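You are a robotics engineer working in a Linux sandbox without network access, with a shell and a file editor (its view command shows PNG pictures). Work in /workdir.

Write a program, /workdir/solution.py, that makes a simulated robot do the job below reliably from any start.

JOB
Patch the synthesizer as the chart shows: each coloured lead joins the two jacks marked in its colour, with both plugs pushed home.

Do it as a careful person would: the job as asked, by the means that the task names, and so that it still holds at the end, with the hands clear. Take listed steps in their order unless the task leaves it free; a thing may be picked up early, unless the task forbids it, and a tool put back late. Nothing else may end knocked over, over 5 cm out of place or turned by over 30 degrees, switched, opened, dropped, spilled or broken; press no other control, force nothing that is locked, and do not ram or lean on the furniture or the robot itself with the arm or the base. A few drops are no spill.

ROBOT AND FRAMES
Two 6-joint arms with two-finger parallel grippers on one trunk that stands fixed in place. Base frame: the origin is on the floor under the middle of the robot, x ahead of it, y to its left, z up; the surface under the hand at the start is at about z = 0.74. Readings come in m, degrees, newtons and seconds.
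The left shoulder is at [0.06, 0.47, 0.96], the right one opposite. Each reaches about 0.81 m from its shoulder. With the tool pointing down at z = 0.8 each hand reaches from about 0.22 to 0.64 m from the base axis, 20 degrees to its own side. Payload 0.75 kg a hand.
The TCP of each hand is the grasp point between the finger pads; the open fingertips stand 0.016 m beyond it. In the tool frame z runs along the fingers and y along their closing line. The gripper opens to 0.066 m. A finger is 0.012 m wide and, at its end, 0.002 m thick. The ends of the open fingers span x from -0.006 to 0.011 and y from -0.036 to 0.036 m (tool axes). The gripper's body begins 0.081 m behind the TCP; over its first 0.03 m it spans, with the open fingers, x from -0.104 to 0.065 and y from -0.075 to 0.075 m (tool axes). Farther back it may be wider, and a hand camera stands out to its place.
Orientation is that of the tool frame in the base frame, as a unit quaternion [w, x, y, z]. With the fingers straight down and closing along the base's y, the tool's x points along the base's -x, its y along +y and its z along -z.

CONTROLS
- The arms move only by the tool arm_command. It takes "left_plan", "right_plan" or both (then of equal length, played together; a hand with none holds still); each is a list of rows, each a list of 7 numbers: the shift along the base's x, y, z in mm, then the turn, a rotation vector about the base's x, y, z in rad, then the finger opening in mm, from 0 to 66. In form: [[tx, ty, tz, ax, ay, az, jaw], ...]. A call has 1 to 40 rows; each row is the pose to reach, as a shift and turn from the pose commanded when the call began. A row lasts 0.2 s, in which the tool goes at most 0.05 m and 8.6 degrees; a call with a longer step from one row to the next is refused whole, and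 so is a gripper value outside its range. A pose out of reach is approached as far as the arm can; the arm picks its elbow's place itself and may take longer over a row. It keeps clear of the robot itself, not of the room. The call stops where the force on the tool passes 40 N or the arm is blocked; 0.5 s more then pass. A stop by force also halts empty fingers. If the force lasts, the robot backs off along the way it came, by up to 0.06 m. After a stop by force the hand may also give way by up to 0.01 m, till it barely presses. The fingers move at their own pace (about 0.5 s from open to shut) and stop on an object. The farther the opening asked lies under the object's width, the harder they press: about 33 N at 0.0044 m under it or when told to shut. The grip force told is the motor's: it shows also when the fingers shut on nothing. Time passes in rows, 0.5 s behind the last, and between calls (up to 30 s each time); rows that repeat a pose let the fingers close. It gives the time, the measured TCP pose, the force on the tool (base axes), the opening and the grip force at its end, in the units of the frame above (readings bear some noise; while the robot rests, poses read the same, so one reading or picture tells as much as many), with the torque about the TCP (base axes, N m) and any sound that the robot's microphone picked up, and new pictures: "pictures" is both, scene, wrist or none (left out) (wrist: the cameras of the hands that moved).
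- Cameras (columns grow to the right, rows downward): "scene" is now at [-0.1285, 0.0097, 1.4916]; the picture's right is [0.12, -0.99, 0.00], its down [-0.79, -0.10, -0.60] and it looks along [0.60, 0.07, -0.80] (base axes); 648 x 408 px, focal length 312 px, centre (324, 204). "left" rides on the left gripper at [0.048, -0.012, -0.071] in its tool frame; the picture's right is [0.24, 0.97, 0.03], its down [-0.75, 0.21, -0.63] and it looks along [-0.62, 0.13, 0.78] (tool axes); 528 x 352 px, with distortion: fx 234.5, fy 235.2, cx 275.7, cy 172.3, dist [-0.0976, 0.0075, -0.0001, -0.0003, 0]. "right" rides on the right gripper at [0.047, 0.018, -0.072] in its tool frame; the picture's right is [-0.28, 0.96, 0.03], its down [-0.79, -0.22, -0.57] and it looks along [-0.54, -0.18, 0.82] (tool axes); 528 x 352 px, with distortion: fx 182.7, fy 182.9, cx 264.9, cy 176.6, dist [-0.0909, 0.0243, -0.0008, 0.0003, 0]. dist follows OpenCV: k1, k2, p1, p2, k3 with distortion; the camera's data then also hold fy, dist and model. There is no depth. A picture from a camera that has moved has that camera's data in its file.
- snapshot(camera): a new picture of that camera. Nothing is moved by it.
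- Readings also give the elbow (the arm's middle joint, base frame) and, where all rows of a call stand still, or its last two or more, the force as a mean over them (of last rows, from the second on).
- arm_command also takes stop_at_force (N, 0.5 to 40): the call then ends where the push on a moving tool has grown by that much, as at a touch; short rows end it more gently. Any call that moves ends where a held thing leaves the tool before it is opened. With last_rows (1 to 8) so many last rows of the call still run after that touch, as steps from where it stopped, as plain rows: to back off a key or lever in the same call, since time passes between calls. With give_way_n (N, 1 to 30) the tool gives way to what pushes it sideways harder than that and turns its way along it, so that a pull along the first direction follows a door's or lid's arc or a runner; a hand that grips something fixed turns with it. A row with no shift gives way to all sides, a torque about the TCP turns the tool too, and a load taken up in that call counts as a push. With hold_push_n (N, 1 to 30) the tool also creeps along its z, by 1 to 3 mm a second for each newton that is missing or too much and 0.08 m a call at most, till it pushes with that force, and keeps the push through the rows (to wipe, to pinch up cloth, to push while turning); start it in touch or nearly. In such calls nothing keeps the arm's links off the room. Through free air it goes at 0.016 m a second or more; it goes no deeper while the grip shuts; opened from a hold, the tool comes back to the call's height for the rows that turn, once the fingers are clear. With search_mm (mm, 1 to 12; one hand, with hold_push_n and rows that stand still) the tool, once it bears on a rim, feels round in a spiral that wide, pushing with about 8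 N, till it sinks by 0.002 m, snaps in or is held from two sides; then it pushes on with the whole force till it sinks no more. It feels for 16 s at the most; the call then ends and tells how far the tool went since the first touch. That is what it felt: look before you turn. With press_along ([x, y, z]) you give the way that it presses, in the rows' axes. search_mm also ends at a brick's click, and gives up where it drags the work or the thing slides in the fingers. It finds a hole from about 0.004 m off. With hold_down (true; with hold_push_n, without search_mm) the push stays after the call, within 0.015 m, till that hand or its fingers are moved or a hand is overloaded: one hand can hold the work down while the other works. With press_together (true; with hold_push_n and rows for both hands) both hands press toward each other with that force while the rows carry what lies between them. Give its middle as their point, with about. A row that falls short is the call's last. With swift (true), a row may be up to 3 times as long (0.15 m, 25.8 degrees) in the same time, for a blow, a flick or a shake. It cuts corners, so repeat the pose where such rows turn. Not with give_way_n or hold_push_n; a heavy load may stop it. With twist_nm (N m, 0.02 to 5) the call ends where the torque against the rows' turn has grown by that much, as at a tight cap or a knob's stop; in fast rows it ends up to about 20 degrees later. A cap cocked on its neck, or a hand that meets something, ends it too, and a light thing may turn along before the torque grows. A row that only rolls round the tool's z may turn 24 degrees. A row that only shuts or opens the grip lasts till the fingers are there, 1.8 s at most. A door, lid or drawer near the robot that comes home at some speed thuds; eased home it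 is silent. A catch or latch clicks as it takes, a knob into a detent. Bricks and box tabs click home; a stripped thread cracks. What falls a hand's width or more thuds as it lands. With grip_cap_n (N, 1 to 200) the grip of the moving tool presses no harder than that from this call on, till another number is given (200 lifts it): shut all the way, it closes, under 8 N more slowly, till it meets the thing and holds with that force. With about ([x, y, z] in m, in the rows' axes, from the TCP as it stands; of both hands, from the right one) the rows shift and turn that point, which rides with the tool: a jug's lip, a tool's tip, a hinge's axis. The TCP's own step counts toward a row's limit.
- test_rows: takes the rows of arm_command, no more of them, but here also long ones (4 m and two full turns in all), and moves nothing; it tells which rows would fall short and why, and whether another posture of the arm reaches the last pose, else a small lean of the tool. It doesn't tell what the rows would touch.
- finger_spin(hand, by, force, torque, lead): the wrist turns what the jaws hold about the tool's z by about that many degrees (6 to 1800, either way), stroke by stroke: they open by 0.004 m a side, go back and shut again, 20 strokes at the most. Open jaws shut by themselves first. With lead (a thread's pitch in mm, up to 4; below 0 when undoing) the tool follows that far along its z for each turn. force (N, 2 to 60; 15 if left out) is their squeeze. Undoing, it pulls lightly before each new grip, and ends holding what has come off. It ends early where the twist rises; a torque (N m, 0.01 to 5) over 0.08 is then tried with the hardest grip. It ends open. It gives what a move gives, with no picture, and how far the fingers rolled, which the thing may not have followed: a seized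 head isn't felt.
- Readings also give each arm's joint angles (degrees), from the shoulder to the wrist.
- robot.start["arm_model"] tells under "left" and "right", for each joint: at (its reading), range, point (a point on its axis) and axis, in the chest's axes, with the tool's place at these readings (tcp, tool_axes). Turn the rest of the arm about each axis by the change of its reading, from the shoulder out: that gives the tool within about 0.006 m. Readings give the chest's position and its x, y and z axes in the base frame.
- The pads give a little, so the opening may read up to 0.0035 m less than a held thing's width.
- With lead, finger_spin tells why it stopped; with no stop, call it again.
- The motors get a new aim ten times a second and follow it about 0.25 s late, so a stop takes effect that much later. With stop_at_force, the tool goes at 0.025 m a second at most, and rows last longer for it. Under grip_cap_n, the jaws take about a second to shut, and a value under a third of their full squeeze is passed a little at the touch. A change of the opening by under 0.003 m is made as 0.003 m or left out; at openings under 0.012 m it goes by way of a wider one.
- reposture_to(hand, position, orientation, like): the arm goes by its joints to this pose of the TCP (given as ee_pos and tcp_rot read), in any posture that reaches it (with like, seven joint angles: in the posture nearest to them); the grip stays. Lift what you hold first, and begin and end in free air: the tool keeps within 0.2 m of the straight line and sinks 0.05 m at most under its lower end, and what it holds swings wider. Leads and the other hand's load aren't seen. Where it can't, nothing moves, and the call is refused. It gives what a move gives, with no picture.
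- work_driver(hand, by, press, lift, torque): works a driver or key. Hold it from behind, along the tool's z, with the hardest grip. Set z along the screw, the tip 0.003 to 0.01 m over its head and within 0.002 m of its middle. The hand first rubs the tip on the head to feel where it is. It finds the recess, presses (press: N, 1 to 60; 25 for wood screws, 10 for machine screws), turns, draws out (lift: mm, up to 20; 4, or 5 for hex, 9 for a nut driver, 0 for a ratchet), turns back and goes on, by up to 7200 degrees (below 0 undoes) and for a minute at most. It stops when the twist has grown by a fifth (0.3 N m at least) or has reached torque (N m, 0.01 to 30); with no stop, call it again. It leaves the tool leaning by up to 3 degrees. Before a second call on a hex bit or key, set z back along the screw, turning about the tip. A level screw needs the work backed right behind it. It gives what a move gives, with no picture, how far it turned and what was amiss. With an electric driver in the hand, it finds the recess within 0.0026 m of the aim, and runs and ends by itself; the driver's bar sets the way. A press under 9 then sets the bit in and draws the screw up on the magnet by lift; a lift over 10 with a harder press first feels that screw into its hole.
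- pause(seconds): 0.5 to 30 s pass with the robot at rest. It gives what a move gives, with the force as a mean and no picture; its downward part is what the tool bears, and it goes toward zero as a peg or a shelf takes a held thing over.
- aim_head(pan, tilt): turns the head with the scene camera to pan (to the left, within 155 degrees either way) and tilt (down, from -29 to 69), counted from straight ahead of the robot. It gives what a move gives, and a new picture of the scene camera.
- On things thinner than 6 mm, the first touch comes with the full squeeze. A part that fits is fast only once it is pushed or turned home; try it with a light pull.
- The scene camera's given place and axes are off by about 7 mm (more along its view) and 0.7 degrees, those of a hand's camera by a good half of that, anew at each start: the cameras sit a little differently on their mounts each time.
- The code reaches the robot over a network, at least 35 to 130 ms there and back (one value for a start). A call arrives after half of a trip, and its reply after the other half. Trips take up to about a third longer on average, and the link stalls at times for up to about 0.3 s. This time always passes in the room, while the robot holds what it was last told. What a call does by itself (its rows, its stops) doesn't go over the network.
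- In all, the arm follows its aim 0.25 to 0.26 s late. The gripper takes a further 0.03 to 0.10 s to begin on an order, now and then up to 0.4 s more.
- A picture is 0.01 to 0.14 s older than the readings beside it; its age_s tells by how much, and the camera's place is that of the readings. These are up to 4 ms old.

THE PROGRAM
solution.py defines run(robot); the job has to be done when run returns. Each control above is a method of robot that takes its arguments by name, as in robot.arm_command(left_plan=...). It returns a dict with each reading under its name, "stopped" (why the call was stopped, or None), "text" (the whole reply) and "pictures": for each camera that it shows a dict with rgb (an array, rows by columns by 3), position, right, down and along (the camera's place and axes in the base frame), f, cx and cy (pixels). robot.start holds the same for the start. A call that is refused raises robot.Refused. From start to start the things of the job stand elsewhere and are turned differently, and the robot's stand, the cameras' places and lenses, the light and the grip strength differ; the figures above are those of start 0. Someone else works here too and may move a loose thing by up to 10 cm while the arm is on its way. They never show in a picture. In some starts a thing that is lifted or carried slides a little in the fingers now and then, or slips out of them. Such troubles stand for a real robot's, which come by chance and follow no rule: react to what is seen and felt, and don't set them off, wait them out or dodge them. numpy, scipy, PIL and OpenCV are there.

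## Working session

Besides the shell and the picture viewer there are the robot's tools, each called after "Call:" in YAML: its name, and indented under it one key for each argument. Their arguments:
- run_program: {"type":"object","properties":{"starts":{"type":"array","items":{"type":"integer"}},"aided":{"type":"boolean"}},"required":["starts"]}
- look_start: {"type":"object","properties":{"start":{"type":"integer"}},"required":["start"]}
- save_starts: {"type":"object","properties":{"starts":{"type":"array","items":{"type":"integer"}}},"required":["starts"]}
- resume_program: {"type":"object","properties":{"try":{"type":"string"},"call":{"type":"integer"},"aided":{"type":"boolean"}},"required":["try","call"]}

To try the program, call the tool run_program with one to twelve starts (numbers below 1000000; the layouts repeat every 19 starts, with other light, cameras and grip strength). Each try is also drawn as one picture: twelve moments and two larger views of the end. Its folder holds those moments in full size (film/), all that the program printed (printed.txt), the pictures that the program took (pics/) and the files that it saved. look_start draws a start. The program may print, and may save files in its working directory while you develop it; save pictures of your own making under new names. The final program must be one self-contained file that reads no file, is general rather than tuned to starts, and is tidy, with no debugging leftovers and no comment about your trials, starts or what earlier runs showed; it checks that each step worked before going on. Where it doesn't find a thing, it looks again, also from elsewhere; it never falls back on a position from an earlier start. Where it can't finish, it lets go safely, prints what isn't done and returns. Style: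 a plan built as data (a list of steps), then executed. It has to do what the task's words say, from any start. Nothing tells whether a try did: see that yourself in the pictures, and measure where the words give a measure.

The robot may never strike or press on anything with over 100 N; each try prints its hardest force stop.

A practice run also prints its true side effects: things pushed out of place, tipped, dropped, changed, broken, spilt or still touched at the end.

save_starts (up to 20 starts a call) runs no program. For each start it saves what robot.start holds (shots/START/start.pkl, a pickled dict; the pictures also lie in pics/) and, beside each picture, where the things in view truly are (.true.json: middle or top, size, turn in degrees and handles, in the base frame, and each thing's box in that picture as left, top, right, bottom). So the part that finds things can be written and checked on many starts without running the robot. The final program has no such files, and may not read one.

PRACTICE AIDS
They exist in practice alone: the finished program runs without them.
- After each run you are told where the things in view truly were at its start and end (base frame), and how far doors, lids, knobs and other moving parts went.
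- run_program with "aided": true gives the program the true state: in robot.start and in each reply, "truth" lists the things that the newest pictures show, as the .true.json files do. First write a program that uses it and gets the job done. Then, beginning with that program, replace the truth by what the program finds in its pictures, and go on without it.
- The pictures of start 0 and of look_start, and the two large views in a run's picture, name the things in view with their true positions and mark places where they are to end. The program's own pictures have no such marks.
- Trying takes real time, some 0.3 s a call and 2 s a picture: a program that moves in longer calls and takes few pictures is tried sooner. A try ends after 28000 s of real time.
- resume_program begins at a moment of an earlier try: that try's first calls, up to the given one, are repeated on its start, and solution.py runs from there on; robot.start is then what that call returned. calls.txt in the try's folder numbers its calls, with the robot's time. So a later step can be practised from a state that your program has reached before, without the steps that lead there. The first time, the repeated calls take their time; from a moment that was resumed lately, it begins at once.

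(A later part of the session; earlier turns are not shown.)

View /workdir/v/a.png

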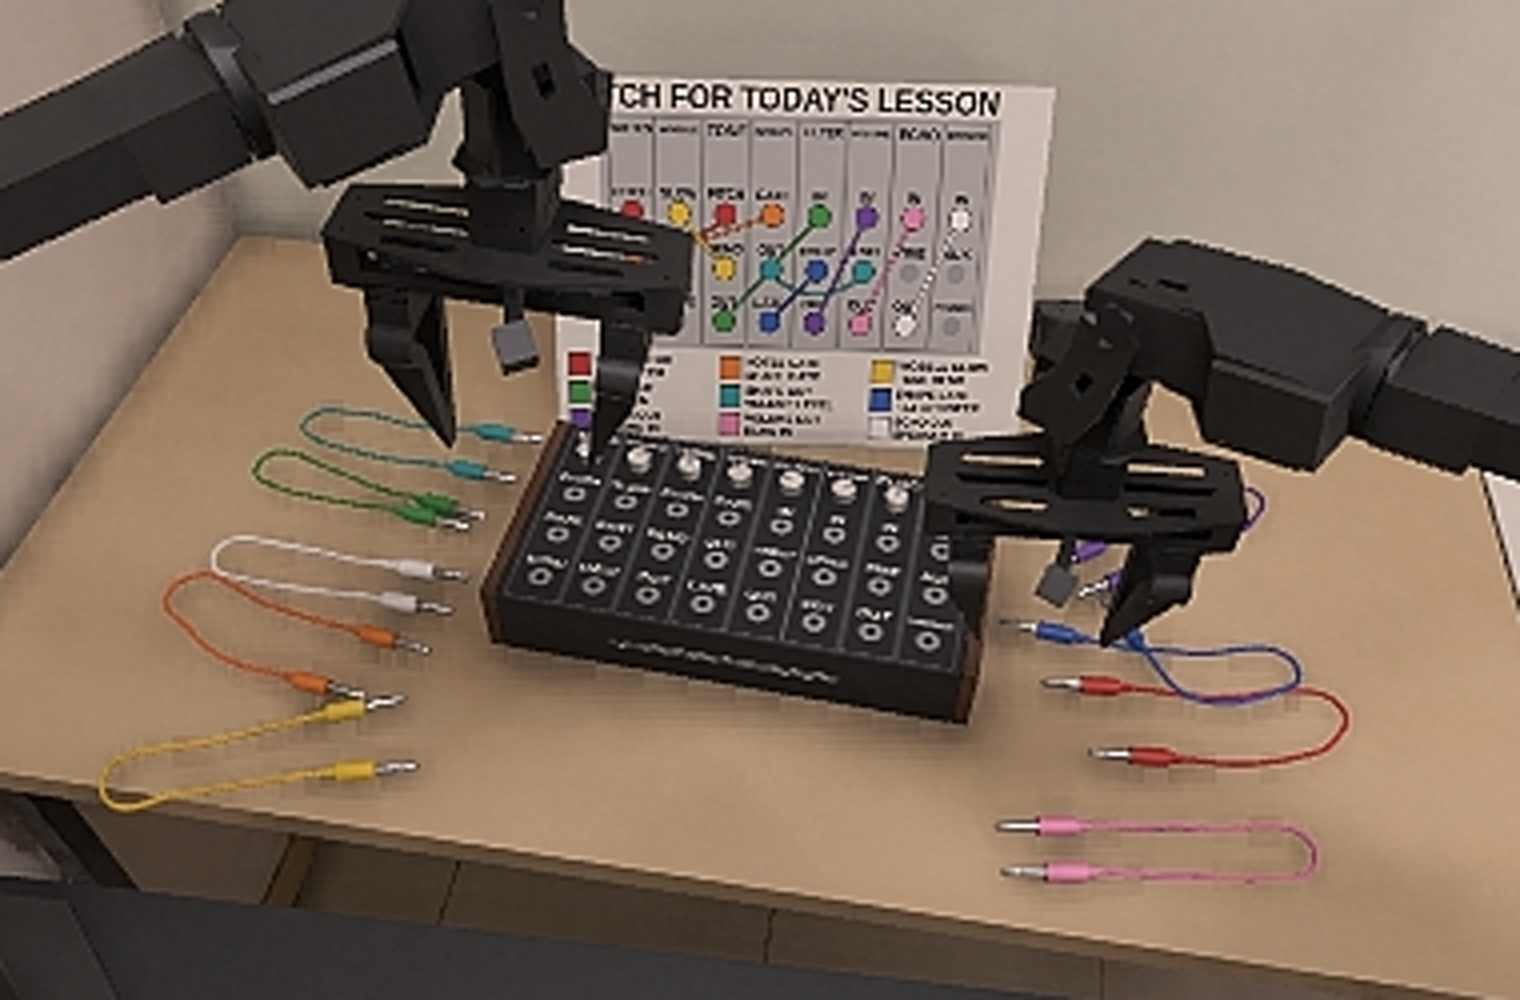

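View /workdir/v/m0.png

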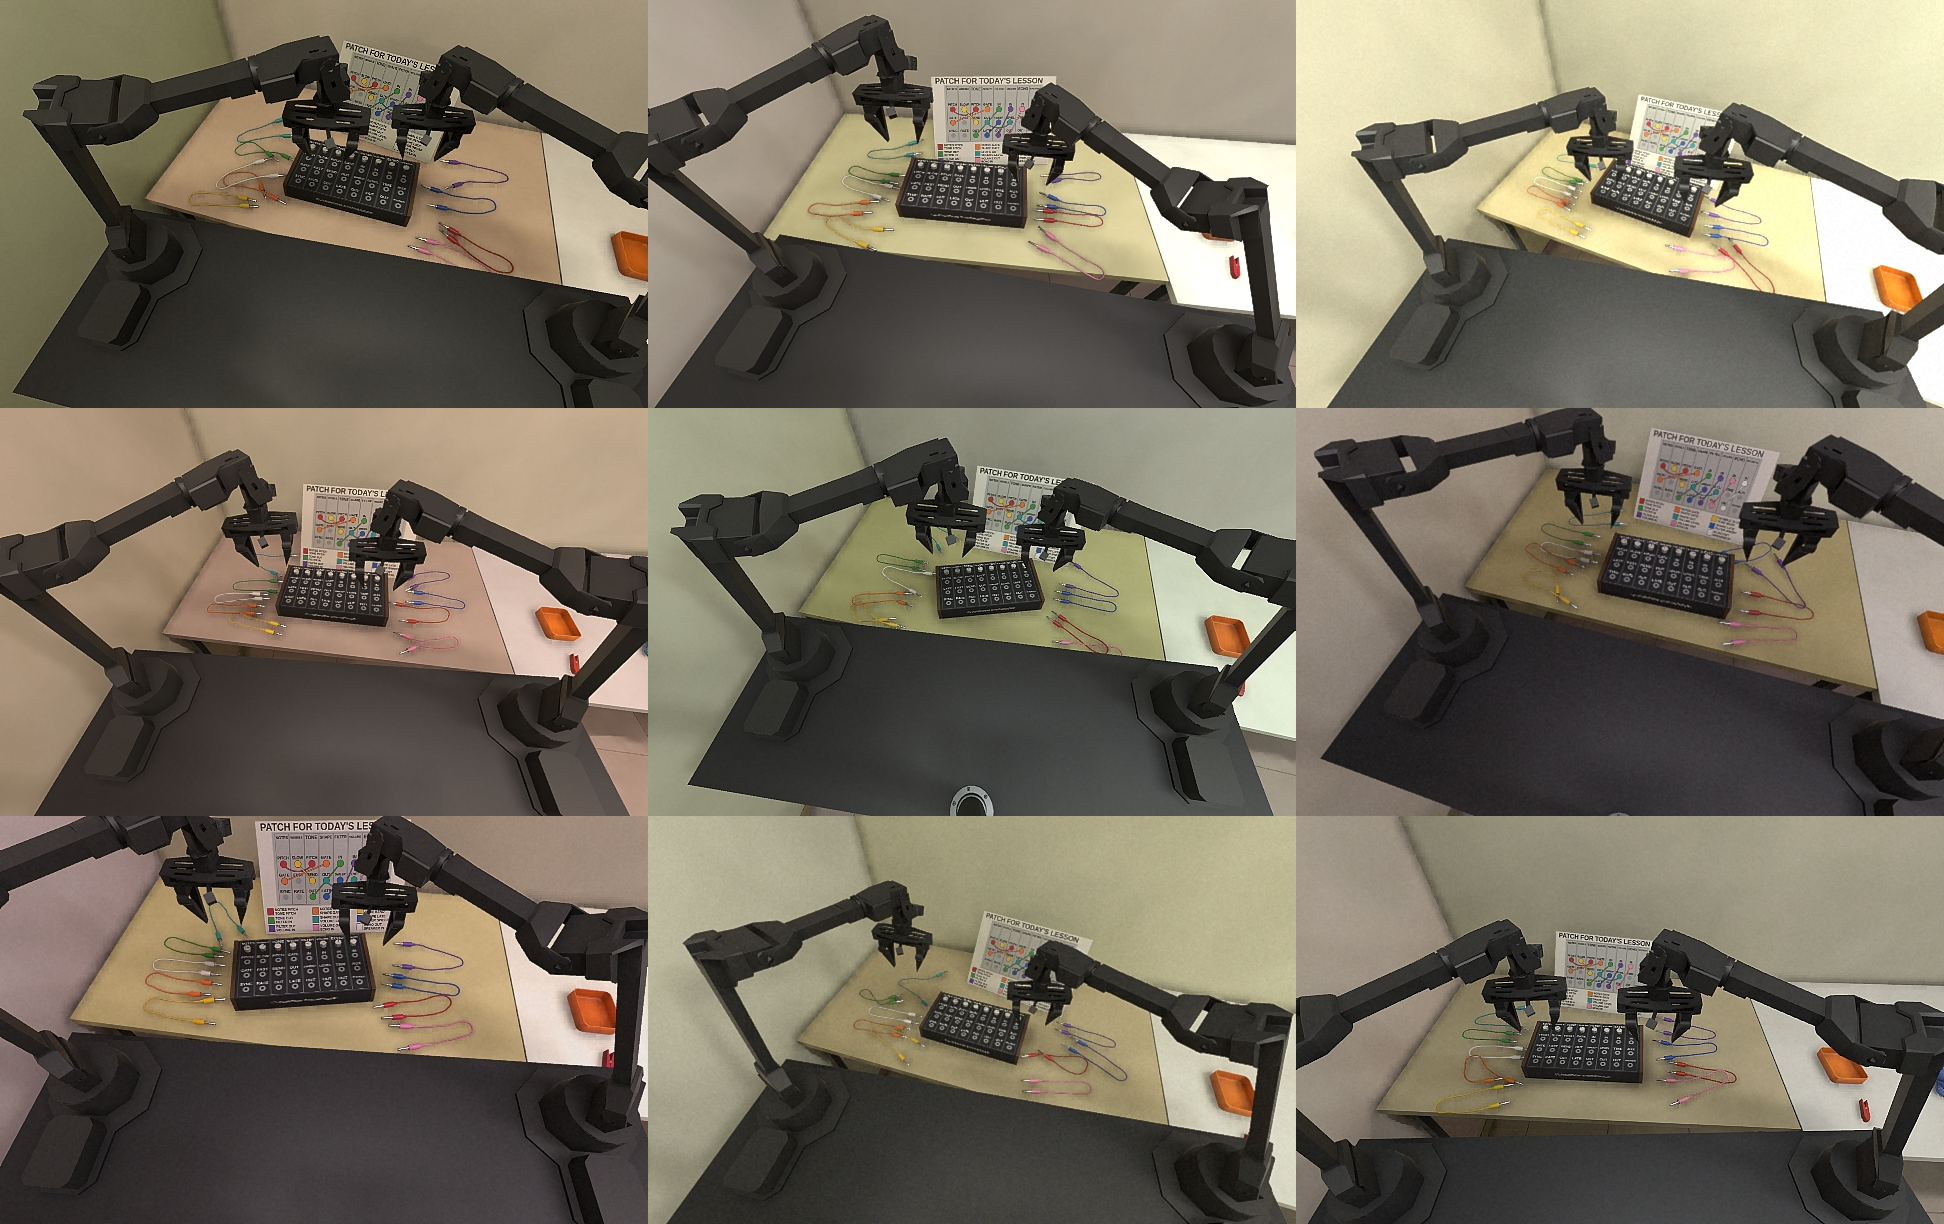

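View /workdir/v/m1.png

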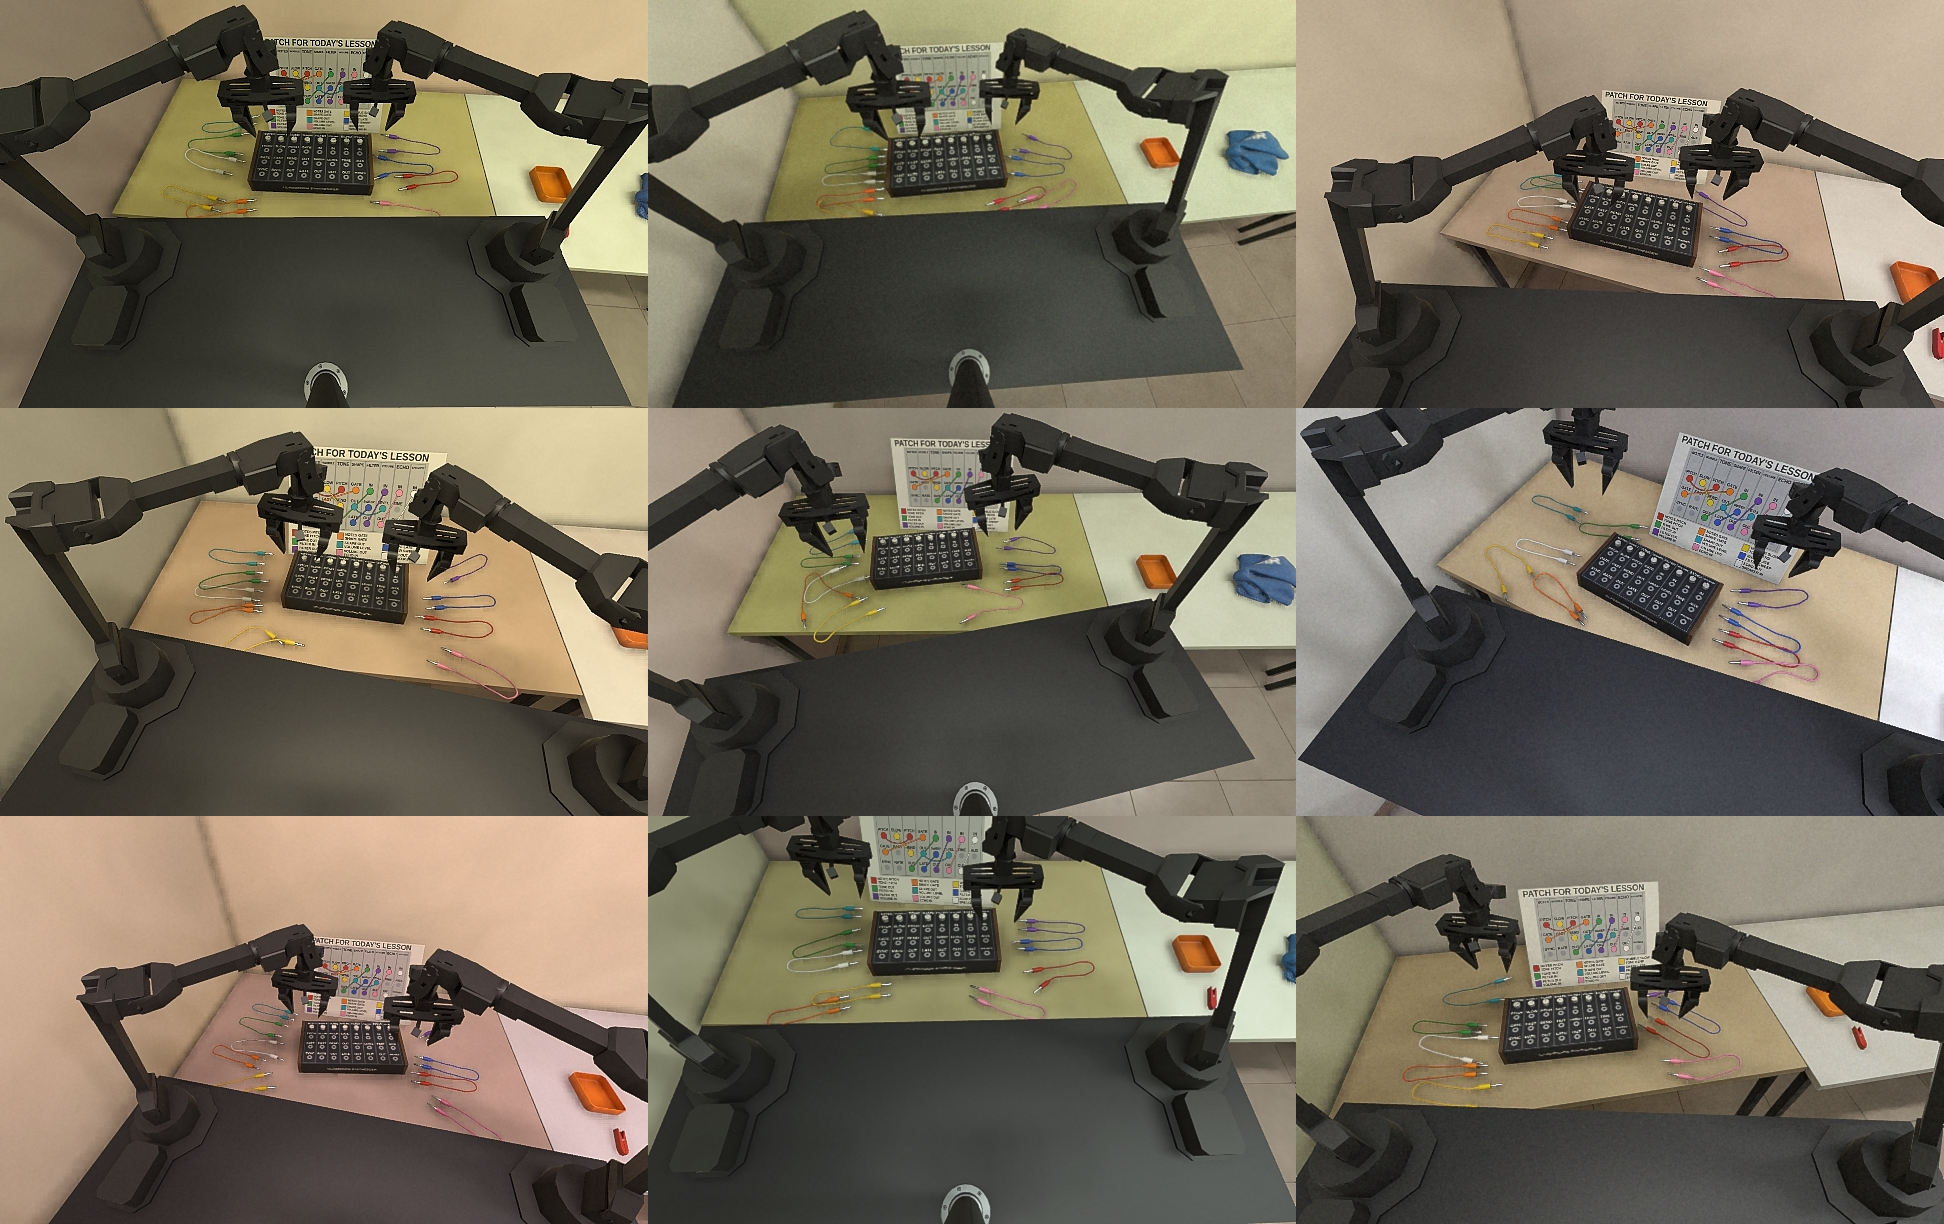

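```bash
cd /workdir && python3 - <<'E'
import json,collections
names=collections.Counter()
for i in range(19):
    seen={}
    for c in ['scene','left','right']:
        d=json.load(open(f'shots/{i}/pics/000_{c}.true.json'))
        for t in d['things']:
            seen[(t['name'],tuple(t.get('centre',t.get('top',[]))))]=t
    for (n,c),t in seen.items():
        names[n]+=1
        if 'plug' not in n and 'lead' not in n: print(i,t)
    print(i,len(seen),[ (n.split()[0][:3],c[0],c[1]) for (n,c),t in seen.items() if 'plug' in n], set((tuple(t['size']),t['centre'][2]) for (n,c),t in seen.items() if 'plug' in n))
print(names)
import pickle
for i in range(19):
    d=pickle.load(open(f'shots/{i}/start.pkl','rb'))
    print(i,[(k,v['f'],v['rgb'].shape[:2]) for k,v in d['pictures'].items()], d['pictures']['scene']['position'], d['head pan, tilt'])
E
```

```text
0 16 [('red', 0.41, -0.213), ('red', 0.47, -0.182), ('ora', 0.398, 0.38), ('ora', 0.447, 0.344), ('yel', 0.33, 0.324), ('yel', 0.383, 0.348), ('gre', 0.578, 0.348), ('gre', 0.593, 0.337), ('tea', 0.637, 0.321), ('tea', 0.688, 0.31)] {((0.014, 0.014, 0.067), 0.747)}
1 16 [('red', 0.302, -0.251), ('red', 0.328, -0.253), ('ora', 0.333, 0.262), ('ora', 0.358, 0.314), ('yel', 0.292, 0.339), ('yel', 0.317, 0.353), ('gre', 0.502, 0.27), ('gre', 0.499, 0.326), ('tea', 0.603, 0.291), ('tea', 0.681, 0.341)] {((0.014, 0.014, 0.069), 0.749)}
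2 16 [('red', 0.421, -0.122), ('red', 0.457, -0.119), ('ora', 0.336, 0.463), ('ora', 0.384, 0.459), ('yel', 0.225, 0.397), ('yel', 0.29, 0.373), ('gre', 0.481, 0.424), ('gre', 0.52, 0.407), ('tea', 0.637, 0.386), ('tea', 0.707, 0.401)] {((0.015, 0.015, 0.073), 0.756)}
3 16 [('red', 0.336, -0.243), ('red', 0.358, -0.292), ('ora', 0.418, 0.333), ('ora', 0.441, 0.319), ('yel', 0.31, 0.246), ('yel', 0.344, 0.235), ('gre', 0.547, 0.323), ('gre', 0.562, 0.304), ('tea', 0.658, 0.266), ('tea', 0.729, 0.274)] {((0.014, 0.014, 0.07), 0.752)}
4 16 [('red', 0.401, -0.256), ('red', 0.48, -0.219), ('ora', 0.398, 0.319), ('ora', 0.434, 0.32), ('yel', 0.319, 0.229), ('yel', 0.354, 0.22), ('gre', 0.51, 0.257), ('gre', 0.567, 0.265), ('tea', 0.611, 0.274), ('tea', 0.733, 0.23)] {((0.015, 0.015, 0.073), 0.744)}
5 16 [('red', 0.313, -0.209), ('red', 0.338, -0.227), ('ora', 0.32, 0.303), ('ora', 0.361, 0.321), ('yel', 0.252, 0.346), ('yel', 0.233, 0.308), ('gre', 0.479, 0.295), ('gre', 0.515, 0.292), ('tea', 0.591, 0.235), ('tea', 0.663, 0.183)] {((0.013, 0.013, 0.064), 0.745), ((0.013, 0.013, 0.064), 0.744)}
6 16 [('red', 0.407, -0.229), ('red', 0.477, -0.231), ('ora', 0.403, 0.357), ('ora', 0.442, 0.334), ('yel', 0.292, 0.299), ('yel', 0.316, 0.346), ('gre', 0.536, 0.345), ('gre', 0.585, 0.326), ('tea', 0.664, 0.248), ('tea', 0.731, 0.275)] {((0.015, 0.015, 0.071), 0.744), ((0.015, 0.015, 0.071), 0.743)}
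7 16 [('red', 0.328, -0.148), ('red', 0.365, -0.126), ('ora', 0.365, 0.392), ('ora', 0.405, 0.37), ('yel', 0.276, 0.357), ('yel', 0.348, 0.348), ('gre', 0.507, 0.389), ('gre', 0.53, 0.372), ('tea', 0.578, 0.386), ('tea', 0.614, 0.319)] {((0.014, 0.014, 0.069), 0.74)}
8 16 [('red', 0.386, -0.148), ('red', 0.379, -0.096), ('ora', 0.377, 0.359), ('ora', 0.413, 0.357), ('yel', 0.288, 0.311), ('yel', 0.362, 0.287), ('gre', 0.559, 0.439), ('gre', 0.528, 0.428), ('tea', 0.537, 0.31), ('tea', 0.724, 0.295)] {((0.013, 0.013, 0.063), 0.742), ((0.013, 0.013, 0.063), 0.739)}
9 16 [('red', 0.411, -0.187), ('red', 0.446, -0.195), ('ora', 0.398, 0.382), ('ora', 0.39, 0.319), ('yel', 0.312, 0.344), ('yel', 0.374, 0.349), ('gre', 0.556, 0.376), ('gre', 0.591, 0.37), ('tea', 0.618, 0.347), ('tea', 0.728, 0.358)] {((0.014, 0.014, 0.066), 0.741), ((0.014, 0.014, 0.066), 0.742)}
10 16 [('red', 0.324, -0.276), ('red', 0.37, -0.27), ('ora', 0.242, 0.245), ('ora', 0.277, 0.249), ('yel', 0.25, 0.356), ('yel', 0.286, 0.345), ('gre', 0.47, 0.319), ('gre', 0.561, 0.31), ('tea', 0.607, 0.285), ('tea', 0.649, 0.279)] {((0.015, 0.015, 0.071), 0.75)}
11 16 [('red', 0.217, -0.124), ('red', 0.252, -0.114), ('ora', 0.284, 0.294), ('ora', 0.32, 0.296), ('yel', 0.202, 0.302), ('yel', 0.234, 0.29), ('gre', 0.425, 0.299), ('gre', 0.46, 0.303), ('tea', 0.499, 0.299), ('tea', 0.6, 0.344)] {((0.015, 0.015, 0.072), 0.742), ((0.015, 0.015, 0.072), 0.741)}
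12 16 [('red', 0.307, -0.311), ('red', 0.359, -0.316), ('ora', 0.418, 0.219), ('ora', 0.451, 0.215), ('yel', 0.351, 0.267), ('yel', 0.386, 0.258), ('gre', 0.587, 0.189), ('gre', 0.601, 0.18), ('tea', 0.631, 0.198), ('tea', 0.666, 0.241)] {((0.015, 0.015, 0.07), 0.756)}
13 16 [('red', 0.388, -0.173), ('red', 0.428, -0.155), ('ora', 0.348, 0.338), ('ora', 0.366, 0.343), ('yel', 0.268, 0.192), ('yel', 0.274, 0.248), ('gre', 0.46, 0.355), ('gre', 0.49, 0.385), ('tea', 0.529, 0.391), ('tea', 0.58, 0.379)] {((0.013, 0.013, 0.064), 0.752), ((0.013, 0.013, 0.064), 0.753)}
14 16 [('red', 0.343, -0.242), ('red', 0.374, -0.251), ('ora', 0.359, 0.432), ('ora', 0.42, 0.287), ('yel', 0.345, 0.209), ('yel', 0.394, 0.263), ('gre', 0.564, 0.296), ('gre', 0.598, 0.291), ('tea', 0.669, 0.266), ('tea', 0.738, 0.28)] {((0.014, 0.014, 0.066), 0.754)}
15 16 [('red', 0.304, -0.11), ('red', 0.338, -0.119), ('ora', 0.251, 0.271), ('ora', 0.276, 0.273), ('yel', 0.262, 0.493), ('yel', 0.35, 0.456), ('gre', 0.573, 0.227), ('gre', 0.631, 0.219), ('tea', 0.594, 0.429), ('tea', 0.639, 0.425)] {((0.013, 0.013, 0.063), 0.74)}
16 16 [('red', 0.367, -0.211), ('red', 0.404, -0.21), ('ora', 0.318, 0.379), ('ora', 0.355, 0.371), ('yel', 0.246, 0.301), ('yel', 0.292, 0.328), ('gre', 0.472, 0.352), ('gre', 0.534, 0.34), ('tea', 0.574, 0.327), ('tea', 0.609, 0.321)] {((0.014, 0.014, 0.068), 0.741)}
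17 16 [('red', 0.321, -0.227), ('red', 0.377, -0.211), ('ora', 0.259, 0.334), ('ora', 0.294, 0.343), ('yel', 0.3, 0.229), ('yel', 0.336, 0.232), ('gre', 0.482, 0.325), ('gre', 0.536, 0.342), ('tea', 0.6, 0.351), ('tea', 0.636, 0.351)] {((0.014, 0.014, 0.067), 0.753)}
18 16 [('red', 0.469, -0.064), ('red', 0.503, -0.092), ('ora', 0.301, 0.386), ('ora', 0.326, 0.392), ('yel', 0.269, 0.34), ('gre', 0.437, 0.443), ('gre', 0.464, 0.433), ('tea', 0.566, 0.398), ('tea', 0.657, 0.407), ('blu', 0.557, -0.105)] {((0.014, 0.014, 0.066), 0.755)}
Counter({'red plug': 38, 'orange plug': 38, 'green plug': 38, 'teal plug': 38, 'yellow plug': 37, 'red patch lead': 19, 'orange patch lead': 19, 'yellow patch lead': 19, 'green patch lead': 19, 'teal patch lead': 19, 'blue patch lead': 19, 'blue plug': 1})
0 [('scene', 311.6, (408, 648)), ('right', 182.7, (352, 528)), ('left', 234.5, (352, 528))] [-0.1285  0.0097  1.4916] [7.0, 53.0]
1 [('scene', 292.8, (408, 648)), ('right', 159.8, (352, 528)), ('left', 180.6, (352, 528))] [-0.1332  0.0144  1.4871] [11.1, 56.4]
2 [('scene', 280.4, (408, 648)), ('right', 197.7, (352, 528)), ('left', 197.6, (352, 528))] [-0.1276  0.0154  1.494 ] [10.9, 51.3]
3 [('scene', 248.6, (408, 648)), ('right', 170.1, (352, 528)), ('left', 173.2, (352, 528))] [-0.127   0.0151  1.4947] [10.7, 50.8]
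4 [('scene', 243.3, (408, 648)), ('right', 202.6, (352, 528)), ('left', 199.2, (352, 528))] [-0.1283  0.0065  1.4916] [4.8, 53.0]
5 [('scene', 256.6, (408, 648)), ('right', 200.4, (352, 528)), ('left', 199.7, (352, 528))] [-0.1351  0.0099  1.4843] [7.9, 58.5]
6 [('scene', 292.3, (408, 648)), ('right', 188.2, (352, 528)), ('left', 182.1, (352, 528))] [-0.1362  0.0198  1.4854] [15.6, 57.7]
7 [('scene', 321.8, (408, 648)), ('right', 204.9, (352, 528)), ('left', 153.7, (352, 528))] [-0.1361  0.0046  1.4828] [3.7, 59.7]
8 [('scene', 267.2, (408, 648)), ('right', 163.2, (352, 528)), ('left', 183.0, (352, 528))] [-0.1258  0.0146  1.4962] [10.2, 49.8]
9 [('scene', 295.9, (408, 648)), ('right', 189.1, (352, 528)), ('left', 192.3, (352, 528))] [-0.1205 -0.0026  1.5025] [-1.7, 45.5]
10 [('scene', 265.8, (408, 648)), ('right', 179.5, (352, 528)), ('left', 183.6, (352, 528))] [-1.3770e-01 -1.4000e-03  1.4812e+00] [-1.2, 61.1]
11 [('scene', 249.0, (408, 648)), ('right', 162.1, (352, 528)), ('left', 186.5, (352, 528))] [-0.1401 -0.0045  1.479 ] [-3.9, 62.8]
12 [('scene', 285.9, (408, 648)), ('right', 180.7, (352, 528)), ('left', 160.1, (352, 528))] [-0.1236  0.0037  1.4974] [2.6, 48.9]
13 [('scene', 319.9, (408, 648)), ('right', 177.5, (352, 528)), ('left', 181.9, (352, 528))] [-0.128   0.0169  1.4854] [12.1, 54.3]
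14 [('scene', 266.6, (408, 648)), ('right', 183.9, (352, 528)), ('left', 191.3, (352, 528))] [-0.1375 -0.014   1.4826] [-11.4, 59.9]
15 [('scene', 330.0, (408, 648)), ('right', 192.0, (352, 528)), ('left', 173.1, (352, 528))] [-0.1382  0.0243  1.4847] [19.5, 58.2]
16 [('scene', 255.0, (408, 648)), ('right', 178.2, (352, 528)), ('left', 181.1, (352, 528))] [-0.1175  0.018   1.4963] [11.3, 46.0]
17 [('scene', 302.8, (408, 648)), ('right', 175.3, (352, 528)), ('left', 179.9, (352, 528))] [-1.4020e-01 -1.3000e-03  1.4789e+00] [-1.1, 63.0]
18 [('scene', 322.7, (408, 648)), ('right', 233.7, (352, 528)), ('left', 168.3, (352, 528))] [-0.1246  0.0036  1.4963] [2.5, 49.7]
```

```bash
cd /workdir && mkdir -p src exp && cat > src/kin.py <<'E'
import time
import numpy as np
import cv2
from scipy.spatial.transform import Rotation
from scipy.optimize import least_squares

UP = np.array([0.0, 0.0, 1.0])
HANDS = ("left", "right")


def unit(v):
    v = np.asarray(v, float)
    return v / (np.linalg.norm(v, axis=-1, keepdims=True) + 1e-12)


def turn(rotvec):
    return cv2.Rodrigues(np.asarray(rotvec, float).reshape(3))[0]


def rotvec(matrix):
    return Rotation.from_matrix(matrix).as_rotvec()


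def pose(rotation, position):
    out = np.eye(4)
    out[:3, :3], out[:3, 3] = rotation, position
    return out


def inverse(t):
    return pose(t[:3, :3].T, -t[:3, :3].T @ t[:3, 3])


def apply(t, points):
    return np.asarray(points, float) @ t[:3, :3].T + t[:3, 3]


def heading(angle):
    return np.array([np.cos(angle), np.sin(angle), 0.0])


def wrap(angle):
    return (angle + np.pi) % (2 * np.pi) - np.pi


def frame(z, x):
    z = unit(z)
    x = unit(x - np.dot(x, z) * z)
    return np.column_stack([x, np.cross(z, x), z])


def leaning(azimuth, tilt):
    """Tool axes with the fingers `tilt` off straight down toward `azimuth`, camera underneath."""
    ahead = heading(azimuth)
    return frame(ahead * np.sin(tilt) - UP * np.cos(tilt), -ahead * np.cos(tilt) - UP * np.sin(tilt))


class Kinematics:
    """One arm's six joints (radians), from the model that the robot gives."""
    USED = [0, 1, 3, 4, 5, 6]

    def __init__(self, model, chest):
        self.at = np.radians(model["at"])[self.USED]
        self.range = np.radians(model["range"])[self.USED]
        self.point = apply(chest, np.array(model["point"])[self.USED])
        self.axis = unit(np.array(model["axis"])[self.USED] @ chest[:3, :3].T)
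        axes = np.array(model["tool_axes"])
        self.tool = chest @ pose(frame(axes[2], axes[0]), model["tcp"])
        self.rebase(np.zeros(6))

    def links(self, q):
        t, out = np.eye(4), []
        for point, axis, angle in zip(self.point, self.axis, q - self.at):
            r = turn(axis * angle)
            t = t @ pose(r, point - r @ point)
            out.append(t)
        return out

    def forward(self, q):
        return self.links(q)[-1] @ self.tool

    def rebase(self, q):
        links = self.links(q)
        self.point = np.array([apply(t, p) for t, p in zip(links, self.point)])
        self.axis = np.array([t[:3, :3] @ a for t, a in zip(links, self.axis)])
        self.tool, self.at = links[-1] @ self.tool, q
E
python3 - <<'E'
import pickle,sys
sys.path.insert(0,'/workdir/src')
from kin import *
np.set_printoptions(precision=4,suppress=True)
for s in (0,5):
  d=pickle.load(open(f'/workdir/shots/{s}/start.pkl','rb'))
  for h in HANDS:
    k=Kinematics(d['arm_model'][h],pose(np.array(d['chest axes']).T,d['chest position']))
    print(h);print(np.hstack([k.point,k.axis]));print(k.tool)
    q=np.radians(d[h+'_joint angles'])[k.USED]
    w=d[h+'_tcp_rot']
    print(k.forward(q)[:3], d[h+'_ee_pos']); print(Rotation.from_quat(w[1:]+w[:1]).as_matrix())
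for s in range(19):
  d=pickle.load(open(f'/workdir/shots/{s}/start.pkl','rb'))
  for h in HANDS:
    w=d[h+'_tcp_rot'];R=Rotation.from_quat(w[1:]+w[:1]).as_matrix();c=d['pictures'][h]
    print(s,h[0],R.T@(c['position']-d[h+'_ee_pos']),R.T@c['along'],R.T@c['right'],c['f'])
E
```

```text
left
[[ 0.0602  0.4699  0.9119  0.      0.     -1.    ]
 [ 0.0602  0.4699  0.9599 -0.      1.     -0.    ]
 [ 0.1198  0.4699  1.2598 -0.      1.     -0.    ]
 [ 0.1198  0.4699  1.4599 -0.0001 -0.     -1.    ]
 [ 0.1198  0.4699  1.5599  0.      1.     -0.0001]
 [ 0.1198  0.4699  1.6646 -0.0002 -0.0001 -1.    ]]
[[ 1.      0.0008 -0.0006  0.1197]
 [-0.0008  1.      0.0001  0.4699]
 [ 0.0006 -0.0001  1.      1.7596]
 [ 0.      0.      0.      1.    ]]
[[-0.9999  0.0045 -0.0116  0.3157]
 [ 0.0044  0.9999  0.0149  0.16  ]
 [ 0.0116  0.0149 -0.9998  1.0869]] [0.3156, 0.1602, 1.0869]
[[-0.9999  0.0041 -0.012 ]
 [ 0.0039  0.9999  0.016 ]
 [ 0.012   0.016  -0.9998]]
right
[[ 0.0602 -0.4701  0.9118  0.      0.      1.    ]
 [ 0.0602 -0.4701  0.9599  0.0001  1.      0.    ]
 [ 0.1198 -0.4701  1.2599  0.0001  1.      0.    ]
 [ 0.1198 -0.4701  1.4599  0.0001 -0.      1.    ]
 [ 0.1198 -0.4701  1.5599  0.0002  1.     -0.    ]
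 [ 0.1198 -0.4701  1.6646  0.0001  0.      1.    ]]
[[ 1.     -0.0007 -0.0006  0.1197]
 [ 0.0007  1.      0.     -0.4701]
 [ 0.0006 -0.      1.      1.7597]
 [ 0.      0.      0.      1.    ]]
[[-0.9999 -0.0062 -0.013   0.3359]
 [-0.006   0.9998 -0.0181 -0.1071]
 [ 0.0131 -0.0181 -0.9998  0.9709]] [0.3355, -0.1071, 0.9707]
[[-0.9999 -0.0061 -0.0139]
 [-0.0059  0.9998 -0.02  ]
 [ 0.0141 -0.02   -0.9997]]
left
[[ 0.0599  0.47    0.9119  0.      0.     -1.    ]
 [ 0.0599  0.47    0.9599  0.0001  1.     -0.    ]
 [ 0.1195  0.47    1.2599  0.0001  1.      0.    ]
 [ 0.1194  0.47    1.4598  0.      0.     -1.    ]
 [ 0.1194  0.47    1.5598 -0.      1.     -0.    ]
 [ 0.1193  0.47    1.6645 -0.     -0.     -1.    ]]
[[ 1.      0.0007 -0.0008  0.1192]
 [-0.0007  1.      0.      0.4701]
 [ 0.0008 -0.      1.      1.7595]
 [ 0.      0.      0.      1.    ]]
[[-0.9999  0.0049 -0.0112  0.2661]
 [ 0.0047  0.9998  0.0173  0.1152]
 [ 0.0113  0.0172 -0.9998  1.0784]] [0.2668, 0.1153, 1.0784]
[[-0.9999  0.0041 -0.01  ]
 [ 0.0039  0.9998  0.018 ]
 [ 0.01    0.018  -0.9998]]
right
[[ 0.0599 -0.47    0.9118  0.      0.      1.    ]
 [ 0.0599 -0.47    0.9599 -0.      1.     -0.    ]
 [ 0.1195 -0.47    1.2599 -0.      1.     -0.    ]
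 [ 0.1195 -0.47    1.4599 -0.     -0.      1.    ]
 [ 0.1194 -0.47    1.5599 -0.0001  1.     -0.    ]
 [ 0.1195 -0.47    1.6647 -0.      0.      1.    ]]
[[ 1.     -0.001  -0.0008  0.1193]
 [ 0.001   1.      0.     -0.47  ]
 [ 0.0008 -0.      1.      1.7597]
 [ 0.      0.      0.      1.    ]]
[[-0.9999 -0.0043 -0.0144  0.3334]
 [-0.0041  0.9998 -0.0169 -0.1132]
 [ 0.0145 -0.0168 -0.9998  0.9905]] [0.3338, -0.1137, 0.9907]
[[-0.9999 -0.0041 -0.014 ]
 [-0.0039  0.9998 -0.018 ]
 [ 0.014  -0.018  -0.9997]]
0 l [ 0.0488 -0.0106 -0.072 ] [-0.6156  0.1255  0.7781] [0.2399 0.9703 0.0333] 234.5
0 r [ 0.0468  0.0185 -0.0712] [-0.5378 -0.1828  0.8231] [-0.2837  0.9585  0.0275] 182.7
1 l [ 0.0505 -0.0083 -0.0673] [-0.6155  0.2134  0.7588] [0.3545 0.9347 0.0247] 180.6
1 r [ 0.0521  0.0184 -0.0717] [-0.6017 -0.1906  0.7757] [-0.2028  0.9757  0.0824] 159.8
2 l [ 0.0542 -0.0121 -0.0686] [-0.522   0.1198  0.8444] [0.2681 0.963  0.029 ] 197.6
2 r [ 0.0496  0.0158 -0.067 ] [-0.5872 -0.1449  0.7964] [-0.2239  0.9746  0.0121] 197.7
3 l [ 0.0514 -0.0099 -0.0728] [-0.5462  0.1806  0.818 ] [0.3559 0.934  0.0313] 173.2
3 r [ 0.0482  0.0122 -0.0701] [-0.5929 -0.2205  0.7746] [-0.3183  0.9477  0.0262] 170.1
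4 l [ 0.0472 -0.0176 -0.0683] [-0.6248  0.1944  0.7561] [0.3374 0.9407 0.0371] 199.2
4 r [ 0.0467  0.0177 -0.0705] [-0.6197 -0.1952  0.7601] [-0.2362  0.97    0.0565] 202.6
5 l [ 0.0492 -0.0156 -0.0678] [-0.5884  0.1028  0.802 ] [0.2948 0.9509 0.0944] 199.7
5 r [ 0.0479  0.0181 -0.0702] [-0.569  -0.1087  0.8151] [-0.2558  0.9655 -0.0498] 200.4
6 l [ 0.0505 -0.0073 -0.0709] [-0.5521  0.0797  0.83  ] [0.2403 0.9684 0.0668] 182.1
6 r [ 0.0535  0.0198 -0.0708] [-0.6183 -0.0976  0.7799] [-0.209   0.977  -0.0434] 188.2
7 l [ 0.0512 -0.017  -0.0721] [-0.592   0.1218  0.7966] [0.2772 0.959  0.0594] 153.7
7 r [ 0.0538  0.0085 -0.0673] [-0.6478 -0.1399  0.749 ] [-0.2573  0.9654 -0.0422] 204.9
8 l [ 0.058  -0.0098 -0.0725] [-0.5378  0.1194  0.8346] [0.2317 0.9728 0.0101] 183.0
8 r [ 0.0531  0.0196 -0.0685] [-0.5112 -0.1439  0.8473] [-0.2739  0.9617 -0.002 ] 163.2
9 l [ 0.0566 -0.0143 -0.071 ] [-0.6114  0.2069  0.7637] [ 0.2881  0.9572 -0.0288] 192.3
9 r [ 0.0538  0.0149 -0.0705] [-0.5837 -0.0897  0.807 ] [-0.2423  0.9678 -0.0677] 189.1
10 l [ 0.051  -0.0071 -0.0723] [-0.6339  0.1909  0.7494] [ 0.2166  0.9741 -0.065 ] 183.6
10 r [ 0.0509  0.0145 -0.069 ] [-0.5168 -0.0927  0.8511] [-0.175   0.9846  0.0009] 179.5
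11 l [ 0.0497 -0.0158 -0.0681] [-0.6133  0.1484  0.7758] [ 0.2151  0.9764 -0.0168] 186.5
11 r [ 0.0515  0.013  -0.0712] [-0.5781 -0.1534  0.8015] [-0.2785  0.9602 -0.0171] 162.1
12 l [ 0.046  -0.0126 -0.0692] [-0.6479  0.1447  0.7479] [0.2421 0.97   0.0221] 160.1
12 r [ 0.0562  0.0095 -0.0696] [-0.6117 -0.1304  0.7803] [-0.2146  0.9767 -0.0051] 180.7
13 l [ 0.0491 -0.0152 -0.068 ] [-0.5316  0.1504  0.8336] [0.3147 0.9487 0.0296] 181.9
13 r [ 0.0496  0.0071 -0.0672] [-0.6298 -0.1941  0.7522] [-0.2927  0.9562  0.0016] 177.5
14 l [ 0.0513 -0.0181 -0.07  ] [-0.6153  0.1611  0.7716] [ 0.1961  0.9793 -0.0481] 191.3
14 r [ 0.0486  0.0095 -0.0686] [-0.5747 -0.1359  0.807 ] [-0.1857  0.9821  0.0332] 183.9
15 l [ 0.0493 -0.0093 -0.0699] [-0.5615  0.1866  0.8062] [ 0.1977  0.9763 -0.0882] 173.1
15 r [ 0.0519  0.0111 -0.0688] [-0.5951 -0.2157  0.7742] [-0.2375  0.9674  0.0868] 192.0
16 l [ 0.0523 -0.0093 -0.0714] [-0.6121  0.157   0.775 ] [0.2776 0.9604 0.0246] 181.1
16 r [ 0.0499  0.0098 -0.0711] [-0.6009 -0.1587  0.7834] [-0.3314  0.9413 -0.0635] 178.2
17 l [ 0.0503 -0.0075 -0.0691] [-0.6475  0.1199  0.7526] [ 0.1731  0.9849 -0.0079] 179.9
17 r [ 0.0512  0.0108 -0.0712] [-0.6217 -0.1817  0.7619] [-0.204   0.9766  0.0665] 175.3
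18 l [ 0.0487 -0.0177 -0.0708] [-0.5191  0.1114  0.8473] [0.2177 0.976  0.0051] 168.3
18 r [ 0.0495  0.0194 -0.0713] [-0.4987 -0.2019  0.843 ] [-0.2173  0.9706  0.104 ] 233.7
```

```bash
cd /workdir && python3 - <<'E'
s=open('src/kin.py').read()
s=s[:s.index('class Kinematics')]
s+='''def about_z(a):
    c, s = np.cos(a), np.sin(a)
    return np.array([[c, -s, 0.0], [s, c, 0.0], [0.0, 0.0, 1.0]])


def about_y(a):
    c, s = np.cos(a), np.sin(a)
    return np.array([[c, 0.0, s], [0.0, 1.0, 0.0], [-s, 0.0, c]])


class Kinematics:
    """One arm as waist, shoulder, elbow and a z-y-z wrist; angles in radians."""
    USED = [0, 1, 3, 4, 5, 6]

    def __init__(self, model, chest):
        point = apply(chest, np.array(model["point"])[self.USED])
        flip = np.sign(model["axis"][0][2])
        self.sign = np.array([flip, 1, 1, flip, 1, flip])
        self.range = np.sort(np.radians(model["range"])[self.USED] * self.sign[:, None])
        q = self.read(model["at"])
        self.shoulder = point[1]
        self.upper = (about_z(q[0]) @ about_y(q[1])).T @ (point[2] - point[1]) * [1, 0, 1]
        self.fore = np.linalg.norm(point[4] - point[2])
        self.hand = np.linalg.norm(apply(chest, model["tcp"]) - point[4])

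    def read(self, degrees):
        return np.radians(degrees)[self.USED] * self.sign

    def chain(self, q):
        r = about_z(q[0]) @ about_y(q[1])
        elbow = self.shoulder + r @ self.upper
        r = r @ about_y(q[2])
        wrist = elbow + r[:, 2] * self.fore
        r = r @ about_z(q[3]) @ about_y(q[4]) @ about_z(q[5])
        return elbow, wrist, pose(r, wrist + r[:, 2] * self.hand)

    def forward(self, q):
        return self.chain(q)[2]

    def solve(self, tool, margin=0.08):
        """All joint sets that put the tool there and keep `margin` from the joints' ends."""
        d = tool[:3, 3] - tool[:3, 2] * self.hand - self.shoulder
        a, b, c = np.linalg.norm(self.upper), self.fore, np.linalg.norm(d)
        if not abs(a - b) < c < a + b:
            return []
        crook = np.arctan2(self.upper[0], self.upper[2])
        waist = np.arctan2(d[1], d[0])
        lift = np.arctan2(np.hypot(d[0], d[1]), d[2]) - np.arccos((a * a + c * c - b * b) / (2 * a * c)) - crook
        elbow = np.pi - np.arccos((a * a + b * b - c * c) / (2 * a * b)) + crook
        r = (about_z(waist) @ about_y(lift + elbow)).T @ tool[:3, :3]
        roll, bend = np.arctan2(r[1, 2], r[0, 2]), np.arccos(np.clip(r[2, 2], -1, 1))
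        spin = np.arctan2(r[2, 1], -r[2, 0])
        both = [np.array([waist, lift, elbow, roll, bend, spin]),
                np.array([waist, lift, elbow, wrap(roll + np.pi), -bend, wrap(spin + np.pi)])]
        return [q for q in both if np.all(q > self.range[:, 0] + margin) and np.all(q < self.range[:, 1] - margin)]
'''
open('src/kin.py','w').write(s)
E
cat > exp/base.py <<'E'

import pickle
np.set_printoptions(precision=4, suppress=True, linewidth=200)
class Rig:
    def __init__(self, robot):
        self.robot = robot
        self.now = robot.start
        chest = pose(np.array(self.now["chest axes"]).T, self.now["chest position"])
        model = self.now.get("arm_model") or MODEL
        self.kin = {h: Kinematics(model[h], chest) for h in HANDS}
        self.jaw = {h: 66.0 if self.now[h+"_grip_force"]<5 else 0.0 for h in HANDS}
        self.log = []
        self.t0 = time.time()
    def tool(self, h):
        w = list(self.now[h + "_tcp_rot"])
        return pose(Rotation.from_quat(w[1:] + w[:1]).as_matrix(), self.now[h + "_ee_pos"])
    def q(self, h):
        return self.kin[h].read(self.now[h + "_joint angles"])
    def call(self, name, tag="", **kw):
        r = getattr(self.robot, name)(**kw)
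        self.now = {**self.now, **r}
        self.log.append((name, tag, kw, dict(self.now)))
        print(len(self.log), name, tag, "t=%.1f real=%.1f" % (self.now["time"], time.time() - self.t0), r.get("stopped"))
        return r
    def rows(self, h, poses, jaw=None):
        if jaw is not None: self.jaw[h] = jaw
        t0 = self.tool(h)
        return [[*map(float, (t[:3, 3] - t0[:3, 3]) * 1000), *map(float, rotvec(t[:3, :3] @ t0[:3, :3].T)), float(self.jaw[h])] for t in poses]
    def line(self, a, b, step=0.04, ang=7):
        rv = rotvec(b[:3, :3] @ a[:3, :3].T)
        n = int(max(1, np.ceil(np.linalg.norm(b[:3, 3] - a[:3, 3]) / step), np.ceil(np.degrees(np.linalg.norm(rv)) / ang)))
        return [pose(turn(rv * s) @ a[:3, :3], a[:3, 3] + (b[:3, 3] - a[:3, 3]) * s) for s in np.arange(1, n + 1) / n]
    def jpath(self, h, b, step=0.04, ang=7):
        k = self.kin[h]; q0 = self.q(h)
        sols = k.solve(b)
        q1 = min(sols, key=lambda q: np.abs(q - q0).sum())
        for n in range(1, 200):
            ps = [k.forward(q0 + (q1 - q0) * s) for s in np.arange(n + 1) / n]
            if np.abs(q1-q0).max()/n<0.25 and all(np.linalg.norm(x[:3, 3] - y[:3, 3]) < step and np.degrees(np.linalg.norm(rotvec(x[:3, :3] @ y[:3, :3].T))) < ang for x, y in zip(ps, ps[1:])):
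                return ps[1:]
    def play(self, paths, jaws={}, tag="", **kw):
        n = max(len(p) for p in paths.values())
        paths = {h: p + [p[-1]] * (n - len(p)) for h, p in paths.items()}
        for i in range(0, n, 40):
            k = dict(kw)
            if i + 40 < n: k.pop("pictures", None)
            r = self.call("arm_command", tag, **{h + "_plan": self.rows(h, p[i:i + 40], jaws.get(h)) for h, p in paths.items()}, **k)
        for h, p in paths.items():
            t = self.tool(h)
            print("   ", h, "err mm", (t[:3, 3] - p[-1][:3, 3]) * 1000, "deg", np.degrees(rotvec(t[:3, :3] @ p[-1][:3, :3].T)), "q", np.degrees(self.q(h)).round(), "F", self.now[h + "_force"], "open", self.now[h + "_opening"], self.now[h + "_grip_force"])
        return r
    def go(self, h, t, jaw=None, step=0.04, **kw):
        return self.play({h: self.line(self.tool(h), t, step)}, {h: jaw}, **kw)
    def jgo(self, h, t, jaw=None, step=0.04, **kw):
        return self.play({h: self.jpath(h, t, step)}, {h: jaw}, **kw)
    def save(self):
        pickle.dump(self.log, open("log.pkl", "wb"))
def run(robot):
    g = Rig(robot)
    try:
        main(g)
    finally:
        g.save()
rad = np.radians
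E
python3 -c "
import pickle
print('MODEL =',pickle.load(open('shots/0/start.pkl','rb'))['arm_model'])" >> exp/base.py
cat > exp/e1.py <<'E'
def main(g):
    g.play({"left": g.jpath("left", pose(leaning(rad(10), rad(30)), [0.40, 0.55, 1.15])), "right": g.jpath("right", pose(leaning(rad(-10), rad(30)), [0.40, -0.55, 1.15]))})
    r = g.call("aim_head", pan=5, tilt=50); print(r["text"])
    r = g.call("snapshot", camera="scene"); print(r["text"], r.keys())
    r = g.jgo("left", pose(leaning(rad(-40), rad(0)), [0.43, 0.17, 0.90]), pictures="both"); print(r["text"])
    g.go("left", pose(leaning(rad(-40), rad(0)), [0.43, 0.17, 0.90]), jaw=0, pictures="wrist")
    g.jgo("left", pose(leaning(rad(0), rad(0)), [0.40, 0.08, 0.88]), jaw=66, pictures="wrist")
    g.jgo("left", pose(leaning(rad(0), rad(30)), [0.45, 0.10, 0.90]), pictures="wrist")
    g.jgo("left", pose(leaning(rad(-90), rad(0)), [0.33, 0.345, 0.80]), pictures="wrist")
    g.go("left", pose(leaning(rad(-90), rad(0)), [0.36, 0.30, 1.0]))
    g.play({"left": g.jpath("left", pose(leaning(rad(0), rad(0)), [0.38, 0.08, 0.95])), "right": g.jpath("right", pose(leaning(rad(90), rad(55)), [0.40, -0.10, 1.02]))}, {"left": 14}, pictures="both")
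    g.play({"left": g.jpath("left", pose(leaning(rad(-90), rad(0)), [0.38, 0.08, 0.95])), "right": [g.tool("right")]}, pictures="both")
E
cat src/kin.py exp/base.py exp/e1.py > solution.py
```

```text
(no output)
```

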